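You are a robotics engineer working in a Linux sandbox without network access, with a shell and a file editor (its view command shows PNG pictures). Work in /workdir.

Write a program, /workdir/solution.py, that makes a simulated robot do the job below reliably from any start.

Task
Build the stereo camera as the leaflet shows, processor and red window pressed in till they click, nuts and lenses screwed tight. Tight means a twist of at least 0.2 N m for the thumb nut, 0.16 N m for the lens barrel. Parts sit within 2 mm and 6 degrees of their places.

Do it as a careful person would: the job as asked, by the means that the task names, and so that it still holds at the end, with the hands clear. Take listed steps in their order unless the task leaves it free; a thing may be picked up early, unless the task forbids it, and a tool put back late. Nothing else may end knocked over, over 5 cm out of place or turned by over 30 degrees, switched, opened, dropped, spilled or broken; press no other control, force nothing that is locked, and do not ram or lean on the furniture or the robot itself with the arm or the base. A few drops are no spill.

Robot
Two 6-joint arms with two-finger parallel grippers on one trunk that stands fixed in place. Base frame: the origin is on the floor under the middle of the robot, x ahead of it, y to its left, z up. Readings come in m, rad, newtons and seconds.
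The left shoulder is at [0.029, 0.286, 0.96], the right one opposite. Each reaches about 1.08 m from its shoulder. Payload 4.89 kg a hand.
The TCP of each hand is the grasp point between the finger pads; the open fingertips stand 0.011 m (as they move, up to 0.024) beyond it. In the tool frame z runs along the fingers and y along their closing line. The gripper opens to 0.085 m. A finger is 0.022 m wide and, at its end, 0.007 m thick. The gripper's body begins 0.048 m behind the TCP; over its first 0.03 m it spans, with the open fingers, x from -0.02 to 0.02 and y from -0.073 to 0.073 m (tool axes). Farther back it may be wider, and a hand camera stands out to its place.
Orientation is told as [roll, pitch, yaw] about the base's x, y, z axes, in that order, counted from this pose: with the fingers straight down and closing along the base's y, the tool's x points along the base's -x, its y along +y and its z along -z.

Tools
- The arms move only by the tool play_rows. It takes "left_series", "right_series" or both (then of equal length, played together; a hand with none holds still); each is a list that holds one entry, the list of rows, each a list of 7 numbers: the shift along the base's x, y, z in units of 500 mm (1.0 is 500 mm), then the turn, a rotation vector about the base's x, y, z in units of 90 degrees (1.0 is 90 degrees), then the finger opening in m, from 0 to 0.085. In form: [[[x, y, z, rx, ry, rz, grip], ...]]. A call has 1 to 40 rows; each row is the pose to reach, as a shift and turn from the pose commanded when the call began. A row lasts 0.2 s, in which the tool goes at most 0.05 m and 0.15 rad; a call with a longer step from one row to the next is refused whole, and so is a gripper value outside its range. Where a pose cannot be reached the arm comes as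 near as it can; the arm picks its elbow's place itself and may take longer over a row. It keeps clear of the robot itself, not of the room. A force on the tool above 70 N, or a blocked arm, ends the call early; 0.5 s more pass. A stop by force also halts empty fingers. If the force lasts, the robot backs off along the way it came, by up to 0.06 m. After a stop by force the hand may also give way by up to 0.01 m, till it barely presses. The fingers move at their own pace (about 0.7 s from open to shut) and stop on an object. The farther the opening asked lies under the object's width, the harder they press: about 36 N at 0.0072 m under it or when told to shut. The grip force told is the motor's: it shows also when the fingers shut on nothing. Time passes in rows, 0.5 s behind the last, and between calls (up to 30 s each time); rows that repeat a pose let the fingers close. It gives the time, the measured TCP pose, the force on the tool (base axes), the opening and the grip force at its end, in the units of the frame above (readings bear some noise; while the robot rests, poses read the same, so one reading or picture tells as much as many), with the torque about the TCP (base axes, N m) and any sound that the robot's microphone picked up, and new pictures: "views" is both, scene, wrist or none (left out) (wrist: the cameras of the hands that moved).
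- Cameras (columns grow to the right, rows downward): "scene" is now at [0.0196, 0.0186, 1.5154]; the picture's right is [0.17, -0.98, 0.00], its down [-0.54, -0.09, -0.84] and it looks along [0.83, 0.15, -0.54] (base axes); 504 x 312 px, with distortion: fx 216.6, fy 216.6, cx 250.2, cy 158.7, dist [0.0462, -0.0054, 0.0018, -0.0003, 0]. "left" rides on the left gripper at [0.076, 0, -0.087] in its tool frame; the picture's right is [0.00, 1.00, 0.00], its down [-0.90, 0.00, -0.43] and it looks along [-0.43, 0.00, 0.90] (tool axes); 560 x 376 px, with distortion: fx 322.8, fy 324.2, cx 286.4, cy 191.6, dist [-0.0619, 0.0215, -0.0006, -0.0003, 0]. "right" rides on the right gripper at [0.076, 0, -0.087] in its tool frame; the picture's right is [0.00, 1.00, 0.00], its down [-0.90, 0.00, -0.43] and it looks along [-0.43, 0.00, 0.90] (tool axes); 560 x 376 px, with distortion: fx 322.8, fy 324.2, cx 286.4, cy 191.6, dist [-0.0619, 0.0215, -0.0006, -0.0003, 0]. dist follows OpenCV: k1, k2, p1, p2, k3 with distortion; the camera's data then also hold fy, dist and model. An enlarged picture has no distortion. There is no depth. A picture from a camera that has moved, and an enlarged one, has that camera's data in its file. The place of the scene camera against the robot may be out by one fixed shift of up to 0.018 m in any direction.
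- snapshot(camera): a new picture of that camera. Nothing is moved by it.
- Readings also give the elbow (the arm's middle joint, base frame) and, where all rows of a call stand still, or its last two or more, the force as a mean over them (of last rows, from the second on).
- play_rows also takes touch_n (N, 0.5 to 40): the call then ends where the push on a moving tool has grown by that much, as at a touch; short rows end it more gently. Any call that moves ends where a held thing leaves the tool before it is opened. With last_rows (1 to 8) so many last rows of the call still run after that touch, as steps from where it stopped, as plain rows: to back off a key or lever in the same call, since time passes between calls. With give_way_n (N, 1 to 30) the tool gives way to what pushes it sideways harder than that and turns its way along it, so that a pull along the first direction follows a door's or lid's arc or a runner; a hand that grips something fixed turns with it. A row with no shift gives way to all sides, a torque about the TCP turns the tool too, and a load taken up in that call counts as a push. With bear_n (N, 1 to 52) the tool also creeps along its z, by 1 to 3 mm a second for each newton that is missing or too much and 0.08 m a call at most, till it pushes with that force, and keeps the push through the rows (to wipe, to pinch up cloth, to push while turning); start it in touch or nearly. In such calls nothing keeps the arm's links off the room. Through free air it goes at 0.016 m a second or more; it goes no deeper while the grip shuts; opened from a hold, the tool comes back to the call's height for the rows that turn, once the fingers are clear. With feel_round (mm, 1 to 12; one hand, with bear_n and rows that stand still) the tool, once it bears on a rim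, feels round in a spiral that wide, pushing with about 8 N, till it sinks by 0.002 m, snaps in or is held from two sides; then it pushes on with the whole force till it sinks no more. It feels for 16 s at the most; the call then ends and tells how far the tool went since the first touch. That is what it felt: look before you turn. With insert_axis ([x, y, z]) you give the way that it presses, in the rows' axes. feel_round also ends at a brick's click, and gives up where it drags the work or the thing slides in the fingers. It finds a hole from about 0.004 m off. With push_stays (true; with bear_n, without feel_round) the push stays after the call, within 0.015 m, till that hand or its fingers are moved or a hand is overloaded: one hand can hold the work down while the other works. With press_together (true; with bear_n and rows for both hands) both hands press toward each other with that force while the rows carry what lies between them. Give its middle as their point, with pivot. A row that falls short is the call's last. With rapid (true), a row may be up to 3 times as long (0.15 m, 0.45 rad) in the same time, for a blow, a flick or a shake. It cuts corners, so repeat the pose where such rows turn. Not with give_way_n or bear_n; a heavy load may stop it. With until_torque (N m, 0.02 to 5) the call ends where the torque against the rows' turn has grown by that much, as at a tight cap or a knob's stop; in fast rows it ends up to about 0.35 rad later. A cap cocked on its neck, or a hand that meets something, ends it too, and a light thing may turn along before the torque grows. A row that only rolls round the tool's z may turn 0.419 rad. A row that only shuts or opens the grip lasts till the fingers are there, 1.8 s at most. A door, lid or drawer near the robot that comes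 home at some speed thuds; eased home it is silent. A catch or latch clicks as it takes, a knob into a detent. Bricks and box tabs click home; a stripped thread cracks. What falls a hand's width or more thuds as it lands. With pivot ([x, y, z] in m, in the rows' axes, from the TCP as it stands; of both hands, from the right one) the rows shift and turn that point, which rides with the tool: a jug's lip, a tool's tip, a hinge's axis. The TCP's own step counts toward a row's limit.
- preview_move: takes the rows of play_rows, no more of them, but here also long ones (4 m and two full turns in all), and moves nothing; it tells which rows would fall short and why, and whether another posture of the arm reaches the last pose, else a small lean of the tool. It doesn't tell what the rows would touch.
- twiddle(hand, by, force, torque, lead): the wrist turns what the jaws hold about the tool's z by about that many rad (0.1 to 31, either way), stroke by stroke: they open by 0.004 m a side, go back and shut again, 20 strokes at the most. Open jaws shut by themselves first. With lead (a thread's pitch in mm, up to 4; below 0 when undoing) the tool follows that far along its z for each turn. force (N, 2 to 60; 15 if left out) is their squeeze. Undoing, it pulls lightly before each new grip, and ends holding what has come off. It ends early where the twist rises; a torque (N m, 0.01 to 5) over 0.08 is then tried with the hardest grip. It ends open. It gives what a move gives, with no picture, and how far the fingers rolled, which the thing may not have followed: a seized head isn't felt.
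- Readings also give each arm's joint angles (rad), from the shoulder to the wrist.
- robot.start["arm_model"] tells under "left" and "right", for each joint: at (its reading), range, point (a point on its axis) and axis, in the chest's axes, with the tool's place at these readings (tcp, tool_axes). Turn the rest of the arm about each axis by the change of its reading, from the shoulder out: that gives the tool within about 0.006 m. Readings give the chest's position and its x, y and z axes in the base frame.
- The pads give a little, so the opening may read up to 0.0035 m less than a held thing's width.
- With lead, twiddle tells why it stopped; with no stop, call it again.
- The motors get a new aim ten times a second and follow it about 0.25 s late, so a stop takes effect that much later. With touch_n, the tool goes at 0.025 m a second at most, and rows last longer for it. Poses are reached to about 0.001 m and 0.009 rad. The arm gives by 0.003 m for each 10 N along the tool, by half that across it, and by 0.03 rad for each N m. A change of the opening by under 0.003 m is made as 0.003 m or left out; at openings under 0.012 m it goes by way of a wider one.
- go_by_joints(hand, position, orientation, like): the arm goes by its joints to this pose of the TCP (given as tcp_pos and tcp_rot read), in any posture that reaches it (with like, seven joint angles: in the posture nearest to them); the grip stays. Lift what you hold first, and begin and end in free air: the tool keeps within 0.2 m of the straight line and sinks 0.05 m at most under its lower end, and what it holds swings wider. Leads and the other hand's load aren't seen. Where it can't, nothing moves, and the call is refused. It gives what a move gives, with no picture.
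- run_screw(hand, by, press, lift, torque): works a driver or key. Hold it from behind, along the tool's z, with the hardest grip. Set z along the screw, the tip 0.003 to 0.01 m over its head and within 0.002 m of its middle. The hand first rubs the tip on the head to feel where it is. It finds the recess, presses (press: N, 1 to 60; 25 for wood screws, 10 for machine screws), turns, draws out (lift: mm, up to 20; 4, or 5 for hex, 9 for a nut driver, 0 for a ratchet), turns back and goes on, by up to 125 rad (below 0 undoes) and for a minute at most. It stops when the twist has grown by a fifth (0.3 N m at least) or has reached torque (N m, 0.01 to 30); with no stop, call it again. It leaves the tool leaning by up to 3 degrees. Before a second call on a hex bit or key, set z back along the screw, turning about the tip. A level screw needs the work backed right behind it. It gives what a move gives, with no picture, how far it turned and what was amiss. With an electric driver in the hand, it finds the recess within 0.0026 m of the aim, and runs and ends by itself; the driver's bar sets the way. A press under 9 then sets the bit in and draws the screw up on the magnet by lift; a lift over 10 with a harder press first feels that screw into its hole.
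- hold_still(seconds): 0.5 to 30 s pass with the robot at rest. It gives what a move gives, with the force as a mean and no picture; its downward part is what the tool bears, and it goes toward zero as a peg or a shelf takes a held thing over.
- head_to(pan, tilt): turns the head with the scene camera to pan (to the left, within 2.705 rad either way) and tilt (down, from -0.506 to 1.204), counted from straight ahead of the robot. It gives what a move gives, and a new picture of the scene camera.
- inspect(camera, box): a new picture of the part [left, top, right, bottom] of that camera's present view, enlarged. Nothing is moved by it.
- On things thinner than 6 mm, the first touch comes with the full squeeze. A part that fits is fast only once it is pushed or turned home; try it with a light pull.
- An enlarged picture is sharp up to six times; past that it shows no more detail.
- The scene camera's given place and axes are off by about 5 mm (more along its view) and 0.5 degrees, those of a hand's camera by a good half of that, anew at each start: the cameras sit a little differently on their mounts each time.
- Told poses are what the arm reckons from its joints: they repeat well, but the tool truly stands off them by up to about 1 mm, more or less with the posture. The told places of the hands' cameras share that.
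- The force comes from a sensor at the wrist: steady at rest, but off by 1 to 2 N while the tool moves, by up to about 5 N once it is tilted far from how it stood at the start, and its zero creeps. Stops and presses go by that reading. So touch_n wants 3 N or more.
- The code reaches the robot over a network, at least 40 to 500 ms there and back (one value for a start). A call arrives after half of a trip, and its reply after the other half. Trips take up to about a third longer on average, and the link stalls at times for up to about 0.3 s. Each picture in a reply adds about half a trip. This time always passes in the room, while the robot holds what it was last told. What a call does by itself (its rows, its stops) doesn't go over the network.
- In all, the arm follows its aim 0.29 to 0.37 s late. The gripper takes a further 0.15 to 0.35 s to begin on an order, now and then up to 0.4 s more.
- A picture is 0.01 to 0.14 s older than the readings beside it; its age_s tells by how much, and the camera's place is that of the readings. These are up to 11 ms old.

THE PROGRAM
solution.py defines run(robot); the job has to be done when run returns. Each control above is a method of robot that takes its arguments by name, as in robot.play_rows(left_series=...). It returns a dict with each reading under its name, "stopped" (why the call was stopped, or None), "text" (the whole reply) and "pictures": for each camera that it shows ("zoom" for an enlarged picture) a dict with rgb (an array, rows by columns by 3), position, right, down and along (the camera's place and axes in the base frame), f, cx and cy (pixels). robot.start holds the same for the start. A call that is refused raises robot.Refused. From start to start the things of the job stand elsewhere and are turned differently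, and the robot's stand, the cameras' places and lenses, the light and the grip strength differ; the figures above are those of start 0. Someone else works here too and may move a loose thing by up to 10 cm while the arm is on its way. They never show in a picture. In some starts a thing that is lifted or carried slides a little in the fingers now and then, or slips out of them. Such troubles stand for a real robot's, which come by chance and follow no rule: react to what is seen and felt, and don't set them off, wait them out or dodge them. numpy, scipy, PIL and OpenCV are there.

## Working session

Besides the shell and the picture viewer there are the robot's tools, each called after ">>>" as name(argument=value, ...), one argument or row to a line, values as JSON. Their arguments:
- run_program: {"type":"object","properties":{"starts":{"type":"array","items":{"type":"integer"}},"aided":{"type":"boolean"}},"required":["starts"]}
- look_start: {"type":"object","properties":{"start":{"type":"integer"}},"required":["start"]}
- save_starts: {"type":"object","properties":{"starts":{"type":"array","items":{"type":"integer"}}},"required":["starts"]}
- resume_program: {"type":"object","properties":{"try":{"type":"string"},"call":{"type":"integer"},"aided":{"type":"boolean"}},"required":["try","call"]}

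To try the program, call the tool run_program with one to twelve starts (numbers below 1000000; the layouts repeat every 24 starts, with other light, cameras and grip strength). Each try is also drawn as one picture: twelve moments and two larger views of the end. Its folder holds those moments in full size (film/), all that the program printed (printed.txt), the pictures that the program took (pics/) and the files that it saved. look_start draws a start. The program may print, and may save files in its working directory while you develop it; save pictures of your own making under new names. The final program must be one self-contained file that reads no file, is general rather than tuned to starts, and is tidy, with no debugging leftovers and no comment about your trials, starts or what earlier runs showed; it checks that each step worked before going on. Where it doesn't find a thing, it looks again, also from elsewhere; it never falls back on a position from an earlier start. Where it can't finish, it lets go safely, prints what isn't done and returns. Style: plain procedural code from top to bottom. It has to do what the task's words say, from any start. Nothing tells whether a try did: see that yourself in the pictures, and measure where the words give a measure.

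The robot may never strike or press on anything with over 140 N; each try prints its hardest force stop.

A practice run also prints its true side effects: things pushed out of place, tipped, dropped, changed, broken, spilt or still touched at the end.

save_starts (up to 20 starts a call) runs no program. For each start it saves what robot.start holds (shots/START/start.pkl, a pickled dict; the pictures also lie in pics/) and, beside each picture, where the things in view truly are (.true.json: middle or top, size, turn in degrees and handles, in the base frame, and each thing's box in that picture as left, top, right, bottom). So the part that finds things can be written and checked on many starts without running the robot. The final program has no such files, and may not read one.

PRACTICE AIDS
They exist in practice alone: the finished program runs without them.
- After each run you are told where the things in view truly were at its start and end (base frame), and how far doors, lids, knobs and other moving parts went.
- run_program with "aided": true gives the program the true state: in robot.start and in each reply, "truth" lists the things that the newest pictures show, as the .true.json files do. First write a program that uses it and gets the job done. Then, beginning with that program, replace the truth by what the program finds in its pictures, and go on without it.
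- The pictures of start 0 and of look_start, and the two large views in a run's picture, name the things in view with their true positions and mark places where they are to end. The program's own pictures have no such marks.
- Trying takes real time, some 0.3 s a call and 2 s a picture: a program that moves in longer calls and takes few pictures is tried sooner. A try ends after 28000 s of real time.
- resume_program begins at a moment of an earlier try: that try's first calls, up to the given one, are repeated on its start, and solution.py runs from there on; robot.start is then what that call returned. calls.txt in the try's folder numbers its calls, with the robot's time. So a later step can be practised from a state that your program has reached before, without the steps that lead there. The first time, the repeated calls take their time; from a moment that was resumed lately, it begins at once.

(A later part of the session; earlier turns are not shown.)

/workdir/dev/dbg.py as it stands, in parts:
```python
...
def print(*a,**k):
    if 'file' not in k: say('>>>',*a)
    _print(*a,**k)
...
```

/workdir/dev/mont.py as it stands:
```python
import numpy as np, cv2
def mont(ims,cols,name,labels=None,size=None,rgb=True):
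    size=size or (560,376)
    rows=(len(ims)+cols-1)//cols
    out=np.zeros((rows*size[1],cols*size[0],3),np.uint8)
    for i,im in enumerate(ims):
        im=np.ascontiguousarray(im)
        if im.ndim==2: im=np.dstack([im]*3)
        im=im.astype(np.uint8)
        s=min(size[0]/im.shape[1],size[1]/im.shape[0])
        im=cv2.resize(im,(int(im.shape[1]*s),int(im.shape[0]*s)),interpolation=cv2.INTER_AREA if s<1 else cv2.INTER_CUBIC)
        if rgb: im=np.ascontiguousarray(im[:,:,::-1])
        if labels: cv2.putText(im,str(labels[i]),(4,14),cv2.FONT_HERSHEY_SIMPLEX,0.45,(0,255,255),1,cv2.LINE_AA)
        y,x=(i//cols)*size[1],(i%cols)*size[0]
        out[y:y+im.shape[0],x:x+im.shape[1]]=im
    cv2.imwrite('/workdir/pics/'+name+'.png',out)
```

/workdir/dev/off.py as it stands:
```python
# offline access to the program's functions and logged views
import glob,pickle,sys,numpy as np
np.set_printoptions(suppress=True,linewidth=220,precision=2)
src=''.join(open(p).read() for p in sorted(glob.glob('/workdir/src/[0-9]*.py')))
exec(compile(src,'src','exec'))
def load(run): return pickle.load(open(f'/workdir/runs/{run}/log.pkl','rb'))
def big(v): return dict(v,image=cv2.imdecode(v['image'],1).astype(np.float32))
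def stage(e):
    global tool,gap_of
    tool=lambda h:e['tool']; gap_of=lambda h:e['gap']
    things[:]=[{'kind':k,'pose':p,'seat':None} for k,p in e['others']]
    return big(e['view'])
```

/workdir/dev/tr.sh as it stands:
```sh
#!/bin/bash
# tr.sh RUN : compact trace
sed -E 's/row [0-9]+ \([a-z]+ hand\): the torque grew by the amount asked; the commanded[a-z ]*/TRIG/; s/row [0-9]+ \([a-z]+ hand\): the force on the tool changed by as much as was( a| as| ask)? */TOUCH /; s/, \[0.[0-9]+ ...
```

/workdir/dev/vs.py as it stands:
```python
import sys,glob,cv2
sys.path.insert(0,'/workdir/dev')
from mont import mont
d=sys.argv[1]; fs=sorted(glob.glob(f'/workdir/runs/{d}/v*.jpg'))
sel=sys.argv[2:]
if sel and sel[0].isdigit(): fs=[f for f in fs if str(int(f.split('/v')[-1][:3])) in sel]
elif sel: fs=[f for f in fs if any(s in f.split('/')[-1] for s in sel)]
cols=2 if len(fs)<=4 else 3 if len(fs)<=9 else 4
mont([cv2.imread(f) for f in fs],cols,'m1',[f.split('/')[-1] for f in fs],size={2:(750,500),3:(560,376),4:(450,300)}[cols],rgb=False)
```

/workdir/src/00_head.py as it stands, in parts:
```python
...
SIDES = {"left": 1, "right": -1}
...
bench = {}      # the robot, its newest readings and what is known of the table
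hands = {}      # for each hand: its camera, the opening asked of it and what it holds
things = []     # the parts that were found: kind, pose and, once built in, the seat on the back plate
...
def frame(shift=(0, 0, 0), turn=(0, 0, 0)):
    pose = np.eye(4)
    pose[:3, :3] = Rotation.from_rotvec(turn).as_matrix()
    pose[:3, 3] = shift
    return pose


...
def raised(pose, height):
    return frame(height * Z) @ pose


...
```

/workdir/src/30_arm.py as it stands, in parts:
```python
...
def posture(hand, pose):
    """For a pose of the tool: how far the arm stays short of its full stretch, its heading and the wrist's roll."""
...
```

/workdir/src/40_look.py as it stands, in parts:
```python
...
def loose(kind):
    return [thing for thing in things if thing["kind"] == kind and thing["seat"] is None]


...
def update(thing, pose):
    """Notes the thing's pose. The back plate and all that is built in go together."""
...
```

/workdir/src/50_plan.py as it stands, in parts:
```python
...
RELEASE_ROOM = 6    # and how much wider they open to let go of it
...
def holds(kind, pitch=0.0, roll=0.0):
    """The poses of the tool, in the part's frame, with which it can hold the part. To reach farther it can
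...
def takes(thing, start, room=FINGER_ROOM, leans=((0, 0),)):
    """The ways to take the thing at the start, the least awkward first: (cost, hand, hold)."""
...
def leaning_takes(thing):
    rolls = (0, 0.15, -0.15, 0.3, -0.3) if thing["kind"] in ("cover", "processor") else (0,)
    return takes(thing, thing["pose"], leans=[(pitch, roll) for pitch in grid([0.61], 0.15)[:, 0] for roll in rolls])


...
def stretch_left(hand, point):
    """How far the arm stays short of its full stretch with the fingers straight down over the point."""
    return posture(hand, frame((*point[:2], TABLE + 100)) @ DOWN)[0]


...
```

```bash
cd /workdir && W=220 dev/tr.sh 031_start0 | grep -v '  blob' | awk '/step 9/{f=1} f' | head -90; ls runs/031_start0 | grep -v '^v' 
```

```text
[ 817 c397] === step 9 window 18
[ 817 c397] pick ('right', 'window', ([ 772.92, -157.6 ]), 'lean 0.00', 'posture', ([166.58, 0.18, 0.09]))
[ 828 c401] see 97 window share 1.00 n 87 d [ 0.79 0.79 -0.29] [-0.02 0.03 -0. ] at [ 773.72 -156.81 739.71]
[ 834 c405] see 98 window share 1.00 n 76 d [ 0.23 -0.2 -0.09] [-0.06 0.06 0. ] at [ 773.95 -157.01 739.62]
[ 834 c405] set_down ('right', ([ 740., -140.]), '-0')
[ 844 c409] right {'touch_n': 4} p [ 740.1 -140.1 771.2] F [1.1 1.2 1.3] T [-0.15 0.18 0. ] gap 21.5/36 TOUCH load [ 147.48 -159.59 0.24] roll 0.06
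[ 844 c409] let_go p [ 740.1 -140.1 771.2] F [1.1 1.2 1.3] T [-0.15 0.18 0. ] gap 21.5/36 TOUCH load [ 147.48 -159.59 0.24]
[ 846 c410] pick ('left', 'window', ([ 739.75, -140.31]), 'lean 0.00', 'posture', ([44.32, -0.54, 0.01]))
[ 857 c415] see 99 window share 1.00 n 87 d [-0.04 0.75 -0.22] [ 0.01 0.03 -0. ] at [ 739.71 -139.56 739.78]
[ 863 c419] see 100 window share 0.97 n 79 d [-0.06 -0.3 -0.02] [-0.06 0.04 0. ] at [ 739.65 -139.86 739.76]
[ 870 c422] see 101 cover share 0.89 n 165 d [-0.18 0.89 -0.01] [-0.13 0.07 -0.07] at [842.49 52.04 749.99]
[ 870 c423] see 102 window share 0.97 n 77 d [ 0.01 -0.07 -0.06] [-0.23 0.16 -0. ] at [864.26 10.98 799.71]
[ 877 c427] see 103 window share 1.00 n 77 d [ 0.02 -0.04 -0.04] [-0.21 0.07 -0. ] at [848.82 34.81 785.23]
[ 880 c428] let_go p [848.8 35.3 811.4] F [ 0. -0.4 0.3] T [0.09 0.01 0. ] gap 21.5/36 load [17.95 0.26 39.8 ]
[ 882 c429] confirm ('window', 39)
[ 885 c432] see 104 cover share 0.95 n 154 d [-0.49 -0.12 -0.07] [-0.06 0.07 -0.02] at [842.22 52.46 749.93]
[ 885 c432] see 105 window share 1.00 n 87 d [ 0.42 -0.11 -0.08] [-0.1 -0. 0. ] at [848.49 35.15 778.83]
[ 885 c432] truth [('back plat', 843, 52, 752, -71, 0), ('lens barr', 919, 301, 756, -31, 0), ('lens barr', 984, -24, 756, 130, 0), ('leaflet', 1162, 13, 873, -88, 0), ('processor', 837, 70, 762, 109, 0), ('dot proje', 8
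[ 892 c435] left {'touch_n': 3} p [848.4 34.9 818.7] F [-0.3 -0.3 1.5] T [ 0.08 -0.02 0.01] gap 0.0/27 TOUCH roll -0.66
[ 895 c436] left {'bear_n': 20} p [848.5 34.7 817.6] F [-4.8 1.1 19.7] T [0.23 0.09 0. ] gap 0.0/26 snap roll -0.66
[ 897 c437] confirm ('window', 37.9)
[ 901 c440] see 106 cover share 0.93 n 145 d [ 0.09 -0.09 -0.05] [-0.07 0.14 0.02] at [842.16 52.35 749.95]
[ 901 c440] see 107 window share 1.00 n 87 d [ 0.4 -0.18 -0.13] [-0.06 -0.03 0. ] at [848.42 34.96 777.68]
[ 901 c440] truth [('back plat', 843, 52, 752, -71, 0), ('lens barr', 919, 301, 756, -31, 0), ('lens barr', 984, -24, 756, 130, 0), ('leaflet', 1162, 13, 873, -88, 0), ('processor', 837, 70, 762, 109, 0), ('dot proje', 8
[ 901 c440] === step 10 lens 55
[ 901 c440] make_room lens
[ 901 c440] >>> Setback: neither hand can get at the lens barrel or its place
[ 901 c440] take_stock 
[ 909 c443] look_around ('left', ([ 788.3, 35.3, 1000.1]))
[ 909 c444] truth [('back plat', 843, 52, 752, -71, 0), ('lens barr', 919, 301, 756, -31, 0), ('lens barr', 984, -24, 756, 130, 0), ('leaflet', 1162, 13, 873, -88, 0), ('processor', 837, 70, 762, 109, 0), ('dot proje', 8
[ 909 c444] === step 10 lens 55
[ 909 c444] make_room lens
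[ 909 c444] >>> Setback: neither hand can get at the lens barrel or its place
[ 909 c444] take_stock 
[ 912 c445] look_around ('left', ([ 728.4, 34.9, 1000.6]))
[ 912 c446] truth [('back plat', 843, 52, 752, -71, 0), ('lens barr', 919, 301, 756, -31, 0), ('lens barr', 984, -24, 756, 130, 0), ('processor', 837, 70, 762, 109, 0), ('dot proje', 849, 35, 762, -26, 0), ('sensor bo', 
[ 912 c446] === step 10 lens 55
[ 912 c446] make_room lens
[ 912 c446] >>> Setback: neither hand can get at the lens barrel or its place
[ 912 c446] take_stock 
[ 915 c447] look_around ('left', ([ 668.3, 34.7, 1000. ]))
[ 915 c448] truth [('back plat', 843, 52, 752, -71, 0), ('lens barr', 919, 301, 756, -31, 0), ('lens barr', 984, -24, 756, 130, 0), ('processor', 837, 70, 762, 109, 0), ('dot proje', 849, 35, 762, -26, 0), ('sensor bo', 
[ 915 c448] === step 10 lens 55
[ 915 c448] make_room lens
[ 915 c448] >>> Setback: neither hand can get at the lens barrel or its place
[ 915 c448] take_stock 
[ 917 c449] look_around ('left', ([ 608.1, 34.7, 1000.3]))
[ 917 c450] truth [('back plat', 843, 52, 752, -71, 0), ('lens barr', 919, 301, 756, -31, 0), ('lens barr', 984, -24, 756, 130, 0), ('processor', 837, 70, 762, 109, 0), ('dot proje', 849, 35, 762, -26, 0), ('sensor bo', 
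[ 917 c450] === step 10 lens 55
[ 917 c450] make_room lens
[ 917 c450] >>> Setback: neither hand can get at the lens barrel or its place
[ 917 c450] take_stock 
[ 919 c451] look_around ('left', ([ 600. , 34.4, 1000.1]))
[ 919 c452] truth [('back plat', 843, 52, 752, -71, 0), ('lens barr', 919, 301, 756, -31, 0), ('lens barr', 984, -24, 756, 130, 0), ('processor', 837, 70, 762, 109, 0), ('dot proje', 849, 35, 762, -26, 0), ('sensor bo', 
[ 919 c452] === step 10 lens 55
[ 919 c452] make_room lens
[ 919 c452] >>> Setback: neither hand can get at the lens barrel or its place
[ 919 c452] take_stock 
[ 921 c453] look_around ('left', ([ 600. , 34.5, 1000.1]))
[ 921 c454] truth [('back plat', 843, 52, 752, -71, 0), ('lens barr', 919, 301, 756, -31, 0), ('lens barr', 984, -24, 756, 130, 0), ('processor', 837, 70, 762, 109, 0), ('dot proje', 849, 35, 762, -26, 0), ('sensor bo', 
[ 921 c454] === step 10 lens 55
[ 921 c454] make_room lens
[ 921 c454] >>> Setback: neither hand can get at the lens barrel or its place
[ 921 c454] take_stock 
[ 923 c455] look_around ('left', ([ 600. , 34.5, 1000.1]))
[ 923 c456] truth [('back plat', 843, 52, 752, -71, 0), ('lens barr', 919, 301, 756, -31, 0), ('lens barr', 984, -24, 756, 130, 0), ('processor', 837, 70, 762, 109, 0), ('dot proje', 849, 35, 762, -26, 0), ('sensor bo', 
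[ 923 c456] === step 10 lens 55
[ 923 c456] make_room lens
[ 923 c456] >>> Setback: neither hand can get at the lens barrel or its place
[ 929 c458] >>> Not done: lens barrel, lens barrel
[ 929 c458] cpu 29
bare.png
calls.txt
film
film.png
log.pkl
pics
printed.txt
solution.py
state_00_c48.pkl
state_00_c67.pkl
state_00_c82.pkl
state_01_c110.pkl
state_02_c132.pkl
state_03_c153.pkl
state_04_c175.pkl
state_05_c196.pkl
state_06_c232.pkl
state_07_c253.pkl
state_07_c264.pkl
state_08_c330.pkl
state_09_c397.pkl
state_10_c440.pkl
state_10_c444.pkl
state_10_c446.pkl
state_10_c448.pkl
state_10_c450.pkl
state_10_c452.pkl
state_10_c454.pkl
state_10_c456.pkl
state_found_c48.pkl
trace.txt
```

```bash
cd /workdir && export OMP_NUM_THREADS=1 OPENBLAS_NUM_THREADS=1 && cat > dev/e5.py <<'E'
exec(open('/workdir/dev/off.py').read())
s=pickle.load(open('/workdir/runs/031_start0/state_10_c440.pkl','rb'))
bench.update(s['bench']); things[:]=s['things']; hands.update(s['hands'])
for t in things: print(t['kind'],t['pose'][:3,3],t['seat'] is not None)
goal=bench['work']@frame((55,0,42.5))
print('goal',goal[:3,3],[ (h,stretch_left(h,goal[:3,3])) for h in SIDES])
for t in loose('lens'):
    print(t['pose'][:3,3],[ (h,stretch_left(h,t['pose'][:3,3])) for h in SIDES],len(takes(t,t['pose'])),len(takes(t,goal,RELEASE_ROOM)),len(leaning_takes(t)))
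    for h in SIDES:
        hold=holds('lens')[0]; p=goal@hold
        print(h,posture(h,p),posture(h,raised(p,70)),p[:3,3])
goal=bench['work']@frame((-55,0,42.5))
print('goal',goal[:3,3],[ (h,stretch_left(h,goal[:3,3])) for h in SIDES])
print(hands['left']['shoulder'],hands['right']['shoulder'])
E
python3 dev/e5.py; W=220 dev/tr.sh 031_start0 | grep -v '  blob' | awk '/step 7/{f=1} /step 9/{f=0} f' | grep -v until_torque | head -70
```

```text
board [860.26   0.4  751.81] True
window [848.42  34.96 777.68] True
filter [824.09 104.27 761.19] True
cover [842.16  52.35 749.95] True
lens [980.6  -26.01 739.65] False
plate [842.14  52.37 739.95] True
projector [848.08  35.35 749.91] True
board [824.07 104.28 752.09] True
lens [917.9  301.96 739.78] False
filter [860.27   0.39 760.91] True
nut [805.   159.05 754.53] True
processor [835.91  70.29 752.  ] True
nut [879.34 -54.37 753.97] True
goal [860.32   0.35 782.31] [('left', np.float64(13.827046715720257)), ('right', np.float64(13.598713002812929))]
[980.6  -26.01 739.65] [('left', np.float64(-105.40582178737998)), ('right', np.float64(-83.74240148379238))] 0 0 15
left (np.float64(15.442184730977601), np.float64(-0.33461981994748985), np.float64(-0.9010055890887644)) (np.float64(3.273944122435637), np.float64(-0.33461981994748985), np.float64(-0.9010055890887644)) [860.4    0.27 823.01]
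right (np.float64(15.736602314911465), np.float64(0.3339900154978458), np.float64(-1.569615310896061)) (np.float64(3.574820838297228), np.float64(0.3339900154978458), np.float64(-1.569615310896061)) [860.4    0.27 823.01]
[917.9  301.96 739.78] [('left', np.float64(51.5313560137331)), ('right', np.float64(-203.61171456451984))] 21 0 145
left (np.float64(15.442184730977601), np.float64(-0.33461981994748985), np.float64(-0.9010055890887644)) (np.float64(3.273944122435637), np.float64(-0.33461981994748985), np.float64(-0.9010055890887644)) [860.4    0.27 823.01]
right (np.float64(15.736602314911465), np.float64(0.3339900154978458), np.float64(-1.569615310896061)) (np.float64(3.574820838297228), np.float64(0.3339900154978458), np.float64(-1.569615310896061)) [860.4    0.27 823.01]
goal [824.13 104.22 782.59] [('left', np.float64(90.63628974690823)), ('right', np.float64(-9.06344447247352))]
[ 60.1 420.1 959.9] [  60.1 -419.9  959.9]
[ 459 c253] === step 7 nut 113
[ 459 c253] pick ('right', 'nut', ([ 700.17, -218.5 ]), 'lean 0.00', 'posture', ([256.82, 0.1 , 0.16]))
[ 471 c258] see 74 nut share 0.05 n 78 d [-0.98 1.86 0.01] [-0. 0. 0.] at [ 699.19 -216.63 740.01]
[ 471 c258] forget nut [ 700.17 -218.5 739.93]
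[ 471 c258] >>> Setback: the thumb nut is not where it was
[ 471 c258] take_stock 
[ 478 c261] look_around ('right', ([ 639.9, -218.4, 999.7]))
[ 478 c263] blob 75 [810. -53.] 691 -> None None None [('board', 0.04), ('processor', 0.0), ('processor', 0.0)]
[ 478 c264] blob 76 [ 755. -257.] 278 -> nut [ 753.43 -255.95] 0 [('nut', 0.99), ('filter', 0.22), ('processor', 0.22)]
[ 478 c264] truth [('back plat', 843, 52, 752, -71, 0), ('projector', 774, -156, 748, 9, 0), ('lens barr', 919, 301, 756, -31, 0), ('lens barr', 984, -24, 756, 130, 0), ('processor', 837, 70, 762, 109, 0), ('dot proje', 
[ 478 c264] === step 7 nut 113
[ 478 c264] pick ('right', 'nut', ([ 753.43, -255.95]), 'lean 0.00', 'posture', ([214.8 , 0.04, -0.04]))
[ 484 c267] see 77 nut share 0.96 n 78 d [ 0.49 -0.06 -0.18] [0. 0.07 0. ] at [ 753.92 -256.02 739.82]
[ 490 c271] see 78 nut share 0.80 n 77 d [ 0.18 -0.11 -0.08] [-0. 0.06 -0. ] at [ 754.1 -256.13 739.74]
[ 498 c274] see 79 plate share 1.00 n 43 d [ 1.27 0.52 -0.27] [-0.14 0.28 0.07] at [843.23 51.2 739.73]
[ 498 c275] see 80 nut share 0.82 n 77 d [ 0.06 -0.03 -0.1 ] [-0.07 0.13 -0. ] at [904.49 -49.16 796.55]
[ 505 c279] see 81 nut share 0.83 n 77 d [ 0.07 -0.03 -0.14] [-0.02 0.26 -0. ] at [880.56 -55.74 767.31]
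[ 508 c280] let_go p [880.1 -55.8 788.5] F [0.8 0.4 2.6] T [-0.06 0.18 0.01] gap 26.1/36 load [112.95 0.19 21.27]
[ 510 c281] confirm ('nut', 21.3)
[ 514 c284] see 82 plate share 1.00 n 32 d [-0.07 -0.15 -0.1 ] [-0.08 0.09 0.26] at [843.06 51.22 739.9 ]
[ 514 c284] see 83 nut share 0.76 n 78 d [-0.72 -0. -0.2 ] [-0.04 0.37 -0. ] at [879.91 -55.64 760.83]
[ 514 c284] truth [('back plat', 843, 52, 752, -71, 0), ('projector', 774, -156, 748, 9, 0), ('lens barr', 919, 301, 756, -31, 0), ('lens barr', 984, -24, 756, 130, 0), ('leaflet', 1162, 13, 873, -88, 0), ('processor', 8
[ 636 c323] confirm ('nut', 14.3)
[ 640 c326] see 84 plate share 1.00 n 30 d [-0.21 0.66 -0.13] [-0.1 0.14 -0.47] at [842.98 51.37 739.87]
[ 640 c326] see 85 nut share 0.83 n 75 d [-0.22 -0.02 -0.16] [ 0.05 0.47 -0. ] at [879.42 -55.65 753.74]
[ 640 c326] truth [('back plat', 843, 52, 752, -71, 0), ('projector', 774, -156, 748, 9, 0), ('lens barr', 919, 301, 756, -31, 0), ('lens barr', 984, -24, 756, 130, 0), ('leaflet', 1162, 13, 873, -88, 0), ('processor', 8
[ 646 c330] see 86 cover share 1.00 n 457 d [ 0.22 -0.99 -0.37] [-0. 0.08 0.3 ] at [842.14 50.82 749.63]
[ 646 c330] === step 8 nut -113
[ 646 c330] pick ('left', 'nut', ([825.6, 305.4]), 'lean 0.00', 'posture', ([152.36, 0.03, -0.03]))
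[ 657 c334] see 87 nut share 1.00 n 78 d [ 1.08 -0.63 -0.12] [0. 0.04 0. ] at [826.68 304.77 739.88]
[ 663 c338] see 88 nut share 0.83 n 76 d [-0.1 0.1 -0.07] [ 0.02 0.06 -0. ] at [826.57 304.86 739.82]
[ 670 c341] see 89 plate share 1.00 n 36 d [-1.04 1.31 0.1 ] [ 0.01 0.11 -0.04] at [843.03 52.24 740.1 ]
[ 670 c342] see 90 nut share 0.86 n 76 d [ 0.03 0.02 -0.08] [0.09 0.13 0. ] at [828.93 137.15 796.53]
[ 677 c346] see 91 nut share 0.84 n 76 d [ 0.05 0.03 -0.09] [ 0.02 0.19 -0. ] at [806.04 158.48 766.72]
[ 680 c347] let_go p [806.4 158.5 789. ] F [-0.5 -0.3 3.3] T [ 0.06 0.01 -0.01] gap 26.1/36 load [-112.75 -0.05 20.7 ]
[ 682 c348] confirm ('nut', 21.3)
[ 686 c351] see 92 plate share 1.00 n 35 d [ 0.37 -0.11 0.07] [ 0.01 0.08 -0.07] at [843.05 51.86 740.07]
[ 686 c351] see 93 nut share 0.82 n 78 d [-0.78 -0.17 -0.15] [-0.07 0.31 0. ] at [805.39 159. 761.37]
[ 686 c351] truth [('back plat', 843, 52, 752, -71, 0), ('projector', 774, -156, 748, 9, 0), ('lens barr', 919, 301, 756, -31, 0), ('lens barr', 984, -24, 756, 130, 0), ('leaflet', 1162, 13, 873, -88, 0), ('processor', 8
[ 806 c390] confirm ('nut', 14.3)
[ 810 c393] see 94 plate share 1.00 n 44 d [0.2 0.29 0.04] [-0.01 0.06 -0.12] at [842.69 52.12 740.04]
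[ 810 c393] see 95 nut share 0.86 n 77 d [-0.18 -0.2 -0.07] [-0.28 0.13 0. ] at [805.69 158.94 754.38]
[ 810 c393] truth [('back plat', 843, 52, 752, -71, 0), ('projector', 774, -156, 748, 9, 0), ('lens barr', 919, 301, 756, -31, 0), ('lens barr', 984, -24, 756, 130, 0), ('leaflet', 1162, 13, 873, -88, 0), ('processor', 8
[ 817 c397] see 96 cover share 1.00 n 441 d [ 0.19 -1.1 -0.14] [0.03 0.04 0.3 ] at [841.72 51.57 749.86]
```

```bash
cd /workdir && W=260 dev/tr.sh 031_start10 | awk '/step 8/{f=1} f' | head -70
```

```text
[ 654 c331] === step 8 nut -113
[ 654 c331] pick ('right', 'nut', ([ 791.5 , -136.75]), 'lean 0.00', 'posture', ([141.74, 0.2 , 0.06]))
[ 664 c335] see 83 nut share 0.99 n 77 d [ 0.33 1.79 -0.08] [-0.01 0.03 0. ] at [ 791.83 -134.96 739.92]
[ 670 c339] see 84 nut share 0.84 n 76 d [ 0.27 0.03 -0.05] [ 0. 0.04 -0. ] at [ 792.11 -134.93 739.88]
[ 670 c339] set_down ('right', ([700., 100.]), '-0')
[ 674 c341] right {} p [761.8 -57.8 812.9] F [0.1 0. 0. ] T [-0.01 0.02 0.03] gap 0.0/27 row 7 (right hand): the held thing left the tool; the commanded pose load [216.28 -94.58 45.17] roll -0.05
[ 674 c341] let_go p [761.8 -57.8 812.9] F [0.1 0. 0. ] T [-0.01 0.02 0.03] gap 0.0/27 row 7 (right hand): the held thing left the tool; the commanded pose load [216.28 -94.58 45.17]
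[ 676 c342] forget nut [761.81 -57.95 785.07]
[ 676 c342] >>> Setback: the thumb nut slipped out of the fingers
[ 676 c342] take_stock 
[ 683 c345] look_around ('right', ([701.7, -57.7, 999.9]))
[ 683 c347] blob 85 [774. -45.] 284 -> None None None [('nut', 0.58), ('filter', 0.24), ('lens', 0.21)]
[ 683 c347] truth [('projector', 914, 18, 748, 9, 0), ('lens barr', 795, 458, 756, -75, 0), ('lens barr', 772, -10, 756, 162, 0), ('processor', 812, 191, 762, 100, 0), ('dot proje', 819, 155, 762, -133, 0), ('sensor bo', 825, 119, 759, 101, 0), ('sensor bo', 8
[ 683 c347] === step 8 nut -113
[ 683 c347] survey (0, 'nut')
[ 687 c348] look_around ('right', ([ 659.7, -399.8, 999.7]))
[ 687 c349] truth [('projector', 914, 18, 748, 9, 0), ('lens barr', 795, 458, 756, -75, 0), ('lens barr', 772, -10, 756, 162, 0), ('processor', 812, 191, 762, 100, 0), ('dot proje', 819, 155, 762, -133, 0), ('sensor bo', 825, 119, 759, 101, 0), ('sensor bo', 8
[ 690 c350] look_around ('right', ([ 659.8, -229.5, 999.8]))
[ 690 c352] blob 86 [774. -47.] 237 -> nut [772.52 -47.69] -0 [('nut', 0.7), ('lens', 0.19), ('window', 0.17)]
[ 690 c352] truth [('projector', 914, 18, 748, 9, 0), ('lens barr', 795, 458, 756, -75, 0), ('lens barr', 772, -10, 756, 162, 0), ('processor', 812, 191, 762, 100, 0), ('dot proje', 819, 155, 762, -133, 0), ('sensor bo', 825, 119, 759, 101, 0), ('sensor bo', 8
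[ 690 c352] pick ('left', 'nut', ([772.52, -47.69]), 'lean 0.00', 'posture', ([73.15, -0.42, -0.89]))
[ 700 c356] see 87 nut share 0.48 n 61 d [ 3.34 5.67 -0.15] [ 0.02 0.03 -0. ] at [775.85 -42.02 739.85]
[ 700 c356] forget nut [772.52 -47.69 739.86]
[ 700 c356] >>> Setback: the thumb nut is not where it was
[ 700 c356] take_stock 
[ 708 c359] look_around ('left', ([ 713. , -47.9, 1000.2]))
[ 708 c361] blob 88 [775. -45.] 314 -> None None None [('nut', 0.64), ('lens', 0.31), ('window', 0.29)]
[ 708 c361] truth [('projector', 914, 18, 748, 9, 0), ('lens barr', 795, 458, 756, -75, 0), ('lens barr', 772, -10, 756, 162, 0), ('processor', 812, 191, 762, 100, 0), ('dot proje', 819, 155, 762, -133, 0), ('sensor bo', 825, 119, 759, 101, 0), ('sensor bo', 8
[ 708 c361] === step 8 nut -113
[ 708 c361] survey (0, 'nut')
[ 713 c362] look_around ('left', ([ 659.5, 400. , 1000.3]))
[ 713 c363] truth [('projector', 914, 18, 748, 9, 0), ('lens barr', 795, 458, 756, -75, 0), ('lens barr', 772, -10, 756, 162, 0), ('wooden sl', 815, 745, 808, -90, 0), ('processor', 812, 191, 762, 100, 0), ('dot proje', 819, 155, 762, -133, 0), ('sensor bo', 8
[ 716 c364] look_around ('left', ([ 660. , 229.6, 1000.3]))
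[ 716 c366] blob 89 [772. -50.] 96 -> None None None [('nut', 0.42), ('board', 0.34), ('filter', 0.29)]
[ 716 c366] truth [('projector', 914, 18, 748, 9, 0), ('lens barr', 795, 458, 756, -75, 0), ('lens barr', 772, -10, 756, 162, 0), ('processor', 812, 191, 762, 100, 0), ('dot proje', 819, 155, 762, -133, 0), ('sensor bo', 825, 119, 759, 101, 0), ('sensor bo', 8
[ 720 c367] look_around ('left', ([659.9, 70. , 999.9]))
[ 720 c369] blob 90 [774. -46.] 212 -> nut [772.92 -42.67] 0 [('nut', 0.67), ('lens', 0.31), ('window', 0.24)]
[ 720 c369] truth [('projector', 914, 18, 748, 9, 0), ('lens barr', 795, 458, 756, -75, 0), ('lens barr', 772, -10, 756, 162, 0), ('processor', 812, 191, 762, 100, 0), ('dot proje', 819, 155, 762, -133, 0), ('sensor bo', 825, 119, 759, 101, 0), ('sensor bo', 8
[ 720 c369] pick ('left', 'nut', ([772.92, -42.67]), 'lean 0.00', 'posture', ([75.21, -0.42, -1.15]))
[ 726 c372] see 91 nut share 0.51 n 61 d [ 3.73 1.08 -0.12] [ 0.02 -0. 0. ] at [776.65 -41.58 739.88]
[ 726 c372] forget nut [772.92 -42.67 739.9 ]
[ 726 c372] >>> Setback: the thumb nut is not where it was
[ 726 c372] take_stock 
[ 735 c375] look_around ('left', ([713.3, -43. , 999.6]))
[ 735 c377] blob 92 [775. -45.] 306 -> None None None [('nut', 0.64), ('lens', 0.48), ('window', 0.26)]
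[ 735 c377] truth [('projector', 914, 18, 748, 9, 0), ('lens barr', 795, 458, 756, -75, 0), ('lens barr', 772, -10, 756, 162, 0), ('processor', 812, 191, 762, 100, 0), ('dot proje', 819, 155, 762, -133, 0), ('sensor bo', 825, 119, 759, 101, 0), ('sensor bo', 8
[ 735 c377] === step 8 nut -113
[ 735 c377] survey (0, 'nut')
[ 740 c378] look_around ('left', ([ 659.7, 400.3, 1000.1]))
[ 740 c379] truth [('projector', 914, 18, 748, 9, 0), ('lens barr', 795, 458, 756, -75, 0), ('lens barr', 772, -10, 756, 162, 0), ('wooden sl', 815, 745, 808, -90, 0), ('processor', 812, 191, 762, 100, 0), ('dot proje', 819, 155, 762, -133, 0), ('sensor bo', 8
[ 742 c380] look_around ('left', ([ 659.7, 230. , 1000. ]))
[ 742 c382] blob 93 [772. -50.] 98 -> None None None [('nut', 0.41), ('board', 0.38), ('filter', 0.31)]
[ 742 c382] truth [('projector', 914, 18, 748, 9, 0), ('lens barr', 795, 458, 756, -75, 0), ('lens barr', 772, -10, 756, 162, 0), ('processor', 812, 191, 762, 100, 0), ('dot proje', 819, 155, 762, -133, 0), ('sensor bo', 825, 119, 759, 101, 0), ('sensor bo', 8
[ 746 c383] look_around ('left', ([ 660.2, 70.1, 1000.2]))
[ 746 c385] blob 94 [774. -47.] 209 -> nut [773.12 -42.82] 0 [('nut', 0.74), ('filter', 0.28), ('lens', 0.26)]
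[ 746 c385] truth [('projector', 914, 18, 748, 9, 0), ('lens barr', 795, 458, 756, -75, 0), ('lens barr', 772, -10, 756, 162, 0), ('processor', 812, 191, 762, 100, 0), ('dot proje', 819, 155, 762, -133, 0), ('sensor bo', 825, 119, 759, 101, 0), ('sensor bo', 8
[ 746 c385] pick ('left', 'nut', ([773.12, -42.82]), 'lean 0.00', 'posture', ([74.95, -0.42, -0.89]))
[ 752 c388] see 95 nut share 0.43 n 64 d [ 3.31 -1.67 0.01] [-0.01 -0.01 -0. ] at [776.43 -44.49 740.01]
[ 752 c388] forget nut [773.12 -42.82 739.9 ]
[ 752 c388] >>> Setback: the thumb nut is not where it was
[ 752 c388] take_stock 
[ 760 c391] look_around ('left', ([713. , -42.2, 999.7]))
[ 760 c393] blob 96 [775. -45.] 304 -> None None None [('nut', 0.61), ('lens', 0.34), ('filter', 0.28)]
[ 760 c393] truth [('projector', 914, 18, 748, 9, 0), ('lens barr', 795, 458, 756, -75, 0), ('lens barr', 772, -10, 756, 162, 0), ('processor', 812, 191, 762, 100, 0), ('dot proje', 819, 155, 762, -133, 0), ('sensor bo', 825, 119, 759, 101, 0), ('sensor bo', 8
[ 760 c393] === step 8 nut -113
[ 760 c393] survey (0, 'nut')
[ 765 c394] look_around ('left', ([ 660.6, 399.9, 1000.2]))
[ 765 c395] truth [('projector', 914, 18, 748, 9, 0), ('lens barr', 795, 458, 756, -75, 0), ('lens barr', 772, -10, 756, 162, 0), ('wooden sl', 815, 745, 808, -90, 0), ('processor', 812, 191, 762, 100, 0), ('dot proje', 819, 155, 762, -133, 0), ('sensor bo', 8
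[ 768 c396] look_around ('left', ([659.8, 229.8, 999.9]))
[ 768 c398] blob 97 [772. -50.] 92 -> None None None [('nut', 0.38), ('filter', 0.27), ('window', 0.27)]
```

```bash
cd /workdir && W=240 dev/tr.sh 031_start7 | awk '/step 0/{f=1} f' | grep -v 'until_torque' | head -120
```

```text
[ 62 c47] === step 0 processor -19
[ 62 c47] pick ('left', 'processor', ([864.76, 310.75]), 'lean 0.00', 'posture', ([113.44, 0.03, 0.46]))
[ 67 c50] see 14 processor share 0.99 n 95 d [-0.16 -0.07 0.06] [-0.04 0.05 0.02] at [864.62 310.86 740.06]
[ 73 c54] see 15 processor share 1.00 n 39 d [-0.29 0.16 0.1 ] [ 0.01 0. -0.03] at [864.62 311.19 740.16]
[ 77 c56] left {} p [826. 289.8 818.2] F [ 0.5 0.4 -0.2] T [-0.02 0.07 -0.01] gap 0.0/25 row 5 (left hand): the held thing left the tool; the commanded pose i load [-100.05 -80.66 47.01] roll 0.85
[ 77 c56] let_go p [826. 289.8 818.2] F [ 0.5 0.4 -0.2] T [-0.02 0.07 -0.01] gap 0.0/25 row 5 (left hand): the held thing left the tool; the commanded pose i load [-100.05 -80.66 47.01]
[ 79 c57] forget processor [826.05 289.91 786.76]
[ 79 c57] >>> Setback: the processor slipped out of the fingers
[ 79 c57] take_stock 
[ 84 c59] look_around ('left', ([ 765.8, 289.5, 1000.1]))
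[ 84 c61] blob 16 [845. 306.] 634 -> processor [849.34 307.47] -50 [('processor', 0.97), ('processor', 0.97), ('lens', 0.29)]
[ 84 c61] truth [('back plat', 728, 208, 752, -179, 0), ('sensor bo', 738, 369, 747, -111, 0), ('filter ce', 740, 109, 747, 162, 0), ('sensor bo', 698, -272, 747, 66, 0), ('filter ce', 646, 60, 747, -109, 0), ('dot proje', 713, -116, 752, -
[ 84 c61] === step 0 processor -19
[ 84 c61] pick ('left', 'processor', ([849.34, 307.47]), 'lean 0.00', 'posture', ([128.35, 0.03, 0.68]))
[ 90 c64] see 17 processor share 0.99 n 95 d [0.05 0.53 0. ] [-0.04 0.05 0.01] at [849.77 307.78 740. ]
[ 95 c68] see 18 processor share 0.85 n 39 d [-0.28 0.1 0.09] [ 0.01 0. -0.23] at [849.67 308.05 740.09]
[ 101 c71] see 19 plate share 1.00 n 251 d [-0.6 -0.17 0.12] [ 0.05 -0.02 0.02] at [727.65 207.98 740.12]
[ 101 c72] see 20 processor share 1.00 n 39 d [-0.02 -0.11 0.23] [ 0.08 0.01 -0.01] at [745.78 247.92 787.22]
[ 108 c76] see 21 processor share 0.92 n 38 d [-0.11 -0.19 0.26] [0.03 0. 0.15] at [746.28 208.44 759.75]
[ 110 c77] let_go p [746.1 208.8 785. ] F [-0.1 0.4 -0.4] T [-0.03 -0.04 0.01] gap 16.0/32 load [-18.48 -0.37 13.47]
[ 112 c78] confirm ('processor', 13.1)
[ 116 c81] see 22 plate share 1.00 n 196 d [0.17 0.03 0.23] [-0.08 0.01 -0.06] at [727.49 207.95 740.23]
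[ 116 c81] see 23 processor share 1.00 n 42 d [-0.21 0.23 -0.01] [-0.26 0.23 -0.04] at [746.27 208.42 753.33]
[ 116 c81] truth [('back plat', 728, 208, 752, -179, 0), ('sensor bo', 738, 369, 747, -111, 0), ('filter ce', 740, 109, 747, 162, 0), ('sensor bo', 698, -272, 747, 66, 0), ('filter ce', 646, 60, 747, -109, 0), ('dot proje', 713, -116, 752, 
[ 123 c84] left {'touch_n': 3} p [746.5 208.7 796.1] F [0.3 0.3 0.8] T [-0.04 0.06 0.02] gap 0.0/22 TOUCH roll 1.69
[ 126 c85] left {'bear_n': 20} p [746.8 208.7 794.9] F [-6.1 1.8 21.2] T [-0.04 0.18 0.01] gap 0.0/22 snap roll 1.69
[ 127 c86] confirm ('processor', 12)
[ 131 c89] see 24 plate share 1.00 n 217 d [-0.37 -0.21 0.24] [-0.12 0.07 0.02] at [727.86 208.17 740.24]
[ 131 c89] see 25 processor share 1.00 n 43 d [ 0.02 0.17 -0.04] [-0.3 0.19 -0.01] at [746.86 208.58 752.23]
[ 131 c89] truth [('back plat', 728, 208, 752, -179, 0), ('sensor bo', 738, 369, 747, -111, 0), ('filter ce', 740, 109, 747, 162, 0), ('sensor bo', 698, -272, 747, 66, 0), ('filter ce', 646, 60, 747, -109, 0), ('dot proje', 713, -116, 752, 
[ 131 c89] === step 1 projector 18
[ 131 c89] pick ('left', 'projector', ([ 713.01, -115.81]), 'lean 0.00', 'posture', ([81.06, -0.53, 0. ]))
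[ 140 c93] see 26 projector share 1.00 n 54 d [ 0.16 -0.14 -0.01] [0.01 0. 0. ] at [ 713.17 -115.94 739.99]
[ 146 c97] see 27 projector share 0.94 n 46 d [-0.02 -0.5 0.03] [-0.03 0.06 0. ] at [ 713.16 -116.44 740.01]
[ 154 c100] see 28 plate share 1.00 n 126 d [ 0.13 -0.14 0.45] [ 0.01 -0.08 0.06] at [727.72 208.31 740.45]
[ 154 c101] see 29 projector share 0.96 n 46 d [-0.07 -0.01 0.03] [-0.04 0.15 0. ] at [734.45 202.16 782.64]
[ 160 c105] see 30 projector share 0.96 n 46 d [-0. -0.01 0.02] [-0.02 0.04 0. ] at [709.74 208.31 760.23]
[ 163 c106] left {'touch_n': 4} p [709.6 208. 784.5] F [-0.1 0.3 0.6] T [-0.05 -0.03 0.02] gap 14.0/32 TOUCH load [18.29 0.02 9.54] roll -0.13
[ 163 c106] let_go p [709.6 208. 784.5] F [-0.1 0.3 0.6] T [-0.05 -0.03 0.02] gap 14.0/32 TOUCH load [18.29 0.02 9.54]
[ 165 c107] confirm ('projector', 10)
[ 169 c110] see 31 plate share 0.95 n 101 d [0.42 0.04 0.24] [ 0.15 -0.16 -0.09] at [727.31 208.26 740.24]
[ 169 c110] see 32 projector share 1.00 n 38 d [-0.32 0.07 -0.05] [ 0.1 0.18 -0. ] at [709.01 208.03 750.25]
[ 169 c110] truth [('back plat', 727, 208, 752, -179, 0), ('sensor bo', 738, 369, 747, -111, 0), ('filter ce', 740, 109, 747, 162, 0), ('sensor bo', 698, -272, 747, 66, 0), ('filter ce', 646, 60, 747, -109, 0), ('front cov', 915, 145, 757, 
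[ 169 c110] === step 2 board 55
[ 169 c110] pick ('left', 'board', ([738.38, 369.19]), 'lean 0.00', 'posture', ([246.92, 0.12, 1.35]))
[ 177 c114] see 33 board share 0.97 n 155 d [-0.04 0.27 0.17] [0.05 0.12 0.03] at [738.11 369.25 740.17]
[ 183 c118] see 34 board share 0.96 n 112 d [0.01 0.11 0.15] [0. 0. 0.04] at [738.01 369.3 740.32]
[ 189 c121] see 35 plate share 0.98 n 112 d [0.04 0.15 0.26] [ 0.01 -0.07 -0.04] at [727.27 208.12 740.26]
[ 189 c122] see 36 board share 0.93 n 111 d [-0.03 0. 0.04] [-0.07 0.02 0.02] at [717.27 220.22 786.15]
[ 196 c126] see 37 board share 0.88 n 113 d [ 0.01 0.01 -0.04] [-0.02 0.16 0.04] at [672.41 207.12 761.17]
[ 199 c127] left {'touch_n': 4} p [672.7 207.2 779.9] F [-0.2 0.3 0.3] T [-0.04 -0.04 0.01] gap 24.8/31 TOUCH load [54.69 0.42 11.79] roll 0.41
[ 199 c127] let_go p [672.7 207.2 779.9] F [-0.2 0.3 0.3] T [-0.04 -0.04 0.01] gap 24.8/31 TOUCH load [54.69 0.42 11.79]
[ 201 c128] confirm ('board', 12)
[ 205 c131] see 38 plate share 1.00 n 97 d [-0.28 -0.03 0.32] [-0.11 -0.22 0.08] at [727.54 208.15 740.32]
[ 205 c131] see 39 board share 0.97 n 138 d [ 0.12 -0.2 -0.34] [-0.18 0.43 0.22] at [672.72 207.17 752.19]
[ 205 c131] truth [('back plat', 727, 208, 752, -179, 0), ('filter ce', 740, 109, 747, 162, 0), ('sensor bo', 698, -272, 747, 66, 0), ('filter ce', 646, 60, 747, -109, 0), ('front cov', 915, 145, 757, -90, 0), ('thumb nut', 790, 45, 747, 95
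[ 205 c131] === step 3 board -55
[ 205 c131] pick ('right', 'board', ([ 698.11, -271.47]), 'lean 0.00', 'posture', ([272.84, 0.02, 0.07]))
[ 215 c136] see 40 board share 0.99 n 170 d [0.03 0.34 0.04] [ 0.06 0.08 -0.01] at [ 697.82 -271.3 740.04]
[ 221 c140] see 41 board share 0.91 n 97 d [-0.46 -0.14 -0.02] [ 0.07 0.06 -0.08] at [ 697.76 -271.78 740.03]
[ 221 c140] set_down ('right', ([720., -60.]), '66')
[ 232 c144] right {'touch_n': 4} p [720.5 -59.5 768.1] F [-0.4 0.5 0.8] T [-0.09 -0.05 0.02] gap 24.8/32 TOUCH load [ 11.18 267.7 0.3 ] roll -0.22
[ 232 c144] let_go p [720.5 -59.5 768.1] F [-0.4 0.5 0.8] T [-0.09 -0.05 0.02] gap 24.8/32 TOUCH load [ 11.18 267.7 0.3 ]
[ 234 c145] pick ('left', 'board', ([720.06, -59.68]), 'lean 0.00', 'posture', ([110.45, -0.46, -1.27]))
[ 245 c150] see 42 board share 0.98 n 155 d [-0.19 -0.52 0.22] [-0.07 -0.11 0.2 ] at [720.45 -60.07 740.22]
[ 251 c154] see 43 board share 0.90 n 119 d [0.2 0.15 0.12] [ 0. -0.02 -0. ] at [720.4 -59.82 740.33]
[ 258 c156] left {} p [827.3 220.4 814.9] F [-0.2 -0.1 -0.4] T [ 0.02 -0.03 -0.01] gap 0.0/20 row 20 (left hand): the held thing left the tool; the commanded pose load [-99.45 -10.64 46.98] roll 0.35
[ 258 c156] let_go p [827.3 220.4 814.9] F [-0.2 -0.1 -0.4] T [ 0.02 -0.03 -0.01] gap 0.0/20 row 20 (left hand): the held thing left the tool; the commanded pose load [-99.45 -10.64 46.98]
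[ 260 c157] forget board [827.02 220.07 786.93]
[ 260 c157] >>> Setback: the sensor board slipped out of the fingers
[ 260 c157] take_stock 
[ 266 c160] look_around ('left', ([767.1, 220.5, 999.7]))
[ 266 c162] blob 44 [817. 171.] 117 -> None None None [('board', 0.46), ('lens', 0.24), ('board', 0.16)]
[ 266 c162] truth [('back plat', 727, 208, 752, -179, 0), ('filter ce', 740, 109, 747, 162, 0), ('filter ce', 646, 60, 747, -109, 0), ('front cov', 915, 145, 757, -90, 0), ('thumb nut', 790, 45, 747, 95, 0), ('thumb nut', 853, 99, 747, -170
[ 266 c162] === step 3 board -55
[ 266 c162] survey (0, 'board')
[ 270 c163] look_around ('left', ([ 660.1, 400. , 1000.4]))
[ 270 c165] blob 45 [813. 171.] 91 -> None None None [('board', 0.52), ('processor', 0.29), ('board', 0.13)]
[ 270 c165] truth [('back plat', 727, 208, 752, -179, 0), ('filter ce', 740, 109, 747, 162, 0), ('filter ce', 646, 60, 747, -109, 0), ('front cov', 915, 145, 757, -90, 0), ('thumb nut', 790, 45, 747, 95, 0), ('thumb nut', 853, 99, 747, -170
[ 274 c166] look_around ('left', ([ 660. , 229.7, 1000. ]))
[ 274 c168] blob 46 [817. 171.] 96 -> None None None [('board', 0.22), ('board', 0.18), ('nut', 0.18)]
[ 274 c168] truth [('back plat', 727, 208, 752, -179, 0), ('filter ce', 740, 109, 747, 162, 0), ('filter ce', 646, 60, 747, -109, 0), ('front cov', 915, 145, 757, -90, 0), ('thumb nut', 790, 45, 747, 95, 0), ('thumb nut', 853, 99, 747, -170
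[ 278 c169] look_around ('left', ([659.5, 70. , 999.9]))
[ 278 c171] blob 47 [823. 168.] 30 -> None None None [('lens', 0.19), ('filter', 0.14), ('window', 0.13)]
[ 278 c171] truth [('back plat', 727, 208, 752, -179, 0), ('filter ce', 740, 109, 747, 162, 0), ('filter ce', 646, 60, 747, -109, 0), ('front cov', 915, 145, 757, -90, 0), ('thumb nut', 790, 45, 747, 95, 0), ('thumb nut', 853, 99, 747, -170
[ 281 c172] look_around ('left', ([810.4, 70.6, 999.7]))
[ 281 c173] truth [('back plat', 727, 208, 752, -179, 0), ('filter ce', 740, 109, 747, 162, 0), ('filter ce', 646, 60, 747, -109, 0), ('front cov', 915, 145, 757, -90, 0), ('thumb nut', 790, 45, 747, 95, 0), ('thumb nut', 853, 99, 747, -170
[ 284 c174] look_around ('left', ([810.3, 230.1, 999.8]))
[ 284 c176] blob 48 [817. 170.] 133 -> None None None [('board', 0.36), ('lens', 0.22), ('nut', 0.17)]
[ 284 c176] truth [('back plat', 727, 208, 752, -179, 0), ('filter ce', 740, 109, 747, 162, 0), ('filter ce', 646, 60, 747, -109, 0), ('front cov', 915, 145, 757, -90, 0), ('thumb nut', 790, 45, 747, 95, 0), ('thumb nut', 853, 99, 747, -170
[ 288 c177] look_around ('left', ([ 809.4, 400.2, 1000.3]))
[ 288 c179] blob 49 [814. 170.] 147 -> None None None [('board', 0.49), ('board', 0.25), ('processor', 0.23)]
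[ 288 c179] truth [('back plat', 727, 208, 752, -179, 0), ('filter ce', 740, 109, 747, 162, 0), ('filter ce', 646, 60, 747, -109, 0), ('front cov', 915, 145, 757, -90, 0), ('thumb nut', 790, 45, 747, 95, 0), ('thumb nut', 853, 99, 747, -170
[ 298 c182] look_around ('right', ([ 659.9, -399.9, 999.8]))
[ 298 c183] truth [('back plat', 727, 208, 752, -179, 0), ('filter ce', 740, 109, 747, 162, 0), ('filter ce', 646, 60, 747, -109, 0), ('front cov', 915, 145, 757, -90, 0), ('thumb nut', 790, 45, 747, 95, 0), ('thumb nut', 853, 99, 747, -170
[ 300 c184] look_around ('right', ([ 659.9, -229.5, 999.9]))
[ 300 c185] truth [('back plat', 727, 208, 752, -179, 0), ('filter ce', 740, 109, 747, 162, 0), ('filter ce', 646, 60, 747, -109, 0), ('front cov', 915, 145, 757, -90, 0), ('thumb nut', 790, 45, 747, 95, 0), ('thumb nut', 853, 99, 747, -170
[ 303 c186] look_around ('right', ([ 659.9, -70.2, 1000.3]))
[ 303 c187] truth [('back plat', 727, 208, 752, -179, 0), ('filter ce', 740, 109, 747, 162, 0), ('filter ce', 646, 60, 747, -109, 0), ('front cov', 915, 145, 757, -90, 0), ('thumb nut', 790, 45, 747, 95, 0), ('thumb nut', 853, 99, 747, -170
[ 306 c188] look_around ('right', ([809.7, -70.1, 999.7]))
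[ 306 c189] truth [('back plat', 727, 208, 752, -179, 0), ('filter ce', 740, 109, 747, 162, 0), ('filter ce', 646, 60, 747, -109, 0), ('front cov', 915, 145, 757, -90, 0), ('thumb nut', 790, 45, 747, 95, 0), ('thumb nut', 853, 99, 747, -170
[ 309 c190] look_around ('right', ([ 809.8, -230.3, 999.8]))
[ 309 c191] truth [('back plat', 727, 208, 752, -179, 0), ('filter ce', 740, 109, 747, 162, 0), ('filter ce', 646, 60, 747, -109, 0), ('front cov', 915, 145, 757, -90, 0), ('thumb nut', 790, 45, 747, 95, 0), ('thumb nut', 853, 99, 747, -170
[ 312 c192] look_around ('right', ([ 810.4, -400.3, 1000.1]))
[ 312 c193] truth [('back plat', 727, 208, 752, -179, 0), ('filter ce', 740, 109, 747, 162, 0), ('filter ce', 646, 60, 747, -109, 0), ('front cov', 915, 145, 757, -90, 0), ('thumb nut', 790, 45, 747, 95, 0), ('thumb nut', 853, 99, 747, -170
[ 312 c193] survey (70, 'board')
[ 315 c194] look_around ('right', ([ 642.7, -329.8, 1035.7]))
[ 315 c195] truth [('back plat', 727, 208, 752, -179, 0), ('filter ce', 740, 109, 747, 162, 0), ('filter ce', 646, 60, 747, -109, 0), ('front cov', 915, 145, 757, -90, 0), ('thumb nut', 790, 45, 747, 95, 0), ('thumb nut', 853, 99, 747, -170
[ 318 c196] look_around ('right', ([ 642.9, -160.3, 1034.6]))
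[ 318 c198] blob 50 [856. 32.] 1111 -> None None None [('processor', 0.0), ('processor', 0.0), ('board', 0.0)]
[ 318 c198] truth [('back plat', 727, 208, 752, -179, 0), ('filter ce', 740, 109, 747, 162, 0), ('filter ce', 646, 60, 747, -109, 0), ('front cov', 915, 145, 757, -90, 0), ('thumb nut', 790, 45, 747, 95, 0), ('thumb nut', 853, 99, 747, -170
[ 321 c199] look_around ('right', ([ 642.6, -0.1, 1034.8]))
[ 321 c200] truth [('back plat', 727, 208, 752, -179, 0), ('filter ce', 740, 109, 747, 162, 0), ('filter ce', 646, 60, 747, -109, 0), ('front cov', 915, 145, 757, -90, 0), ('thumb nut', 790, 45, 747, 95, 0), ('thumb nut', 853, 99, 747, -170
[ 324 c201] look_around ('right', ([ 792.4, 0.2, 1034.9]))
[ 324 c202] truth [('back plat', 727, 208, 752, -179, 0), ('filter ce', 740, 109, 747, 162, 0), ('filter ce', 646, 60, 747, -109, 0), ('front cov', 915, 145, 757, -90, 0), ('thumb nut', 790, 45, 747, 95, 0), ('thumb nut', 853, 99, 747, -170
[ 327 c203] look_around ('right', ([ 792.6, -160.2, 1035.2]))
[ 327 c204] truth [('back plat', 727, 208, 752, -179, 0), ('filter ce', 740, 109, 747, 162, 0), ('filter ce', 646, 60, 747, -109, 0), ('front cov', 915, 145, 757, -90, 0), ('thumb nut', 790, 45, 747, 95, 0), ('thumb nut', 853, 99, 747, -170
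[ 329 c205] look_around ('right', ([ 792.5, -329.9, 1035.2]))
[ 329 c206] truth [('back plat', 727, 208, 752, -179, 0), ('filter ce', 740, 109, 747, 162, 0), ('filter ce', 646, 60, 747, -109, 0), ('front cov', 915, 145, 757, -90, 0), ('thumb nut', 790, 45, 747, 95, 0), ('thumb nut', 853, 99, 747, -170
[ 336 c208] look_around ('left', ([ 642.8, 470. , 1035.2]))
```

```bash
cd /workdir && python3 dev/vs.py 031_start10 83 85 86 87 88 91 && cp pics/m1.png pics/m2.png && python3 dev/vs.py 031_start7 44 45 46 48; cat runs/031_start10/printed.txt | tail -20; ls runs/031_start10/pics | tail -5
```

```text
Setback: the front cover has slid in the fingers
Setback: the thumb nut slipped out of the fingers
Setback: the thumb nut is not where it was
Setback: the thumb nut is not where it was
Setback: the thumb nut is not where it was
Setback: the thumb nut is not where it was
Setback: the thumb nut is not where it was
Setback: the thumb nut is not where it was
Setback: the thumb nut is not where it was
Not done: thumb nut, red window, lens barrel, lens barrel
502_zoom.png
503_zoom.json
503_zoom.png
506_zoom.json
506_zoom.png
```

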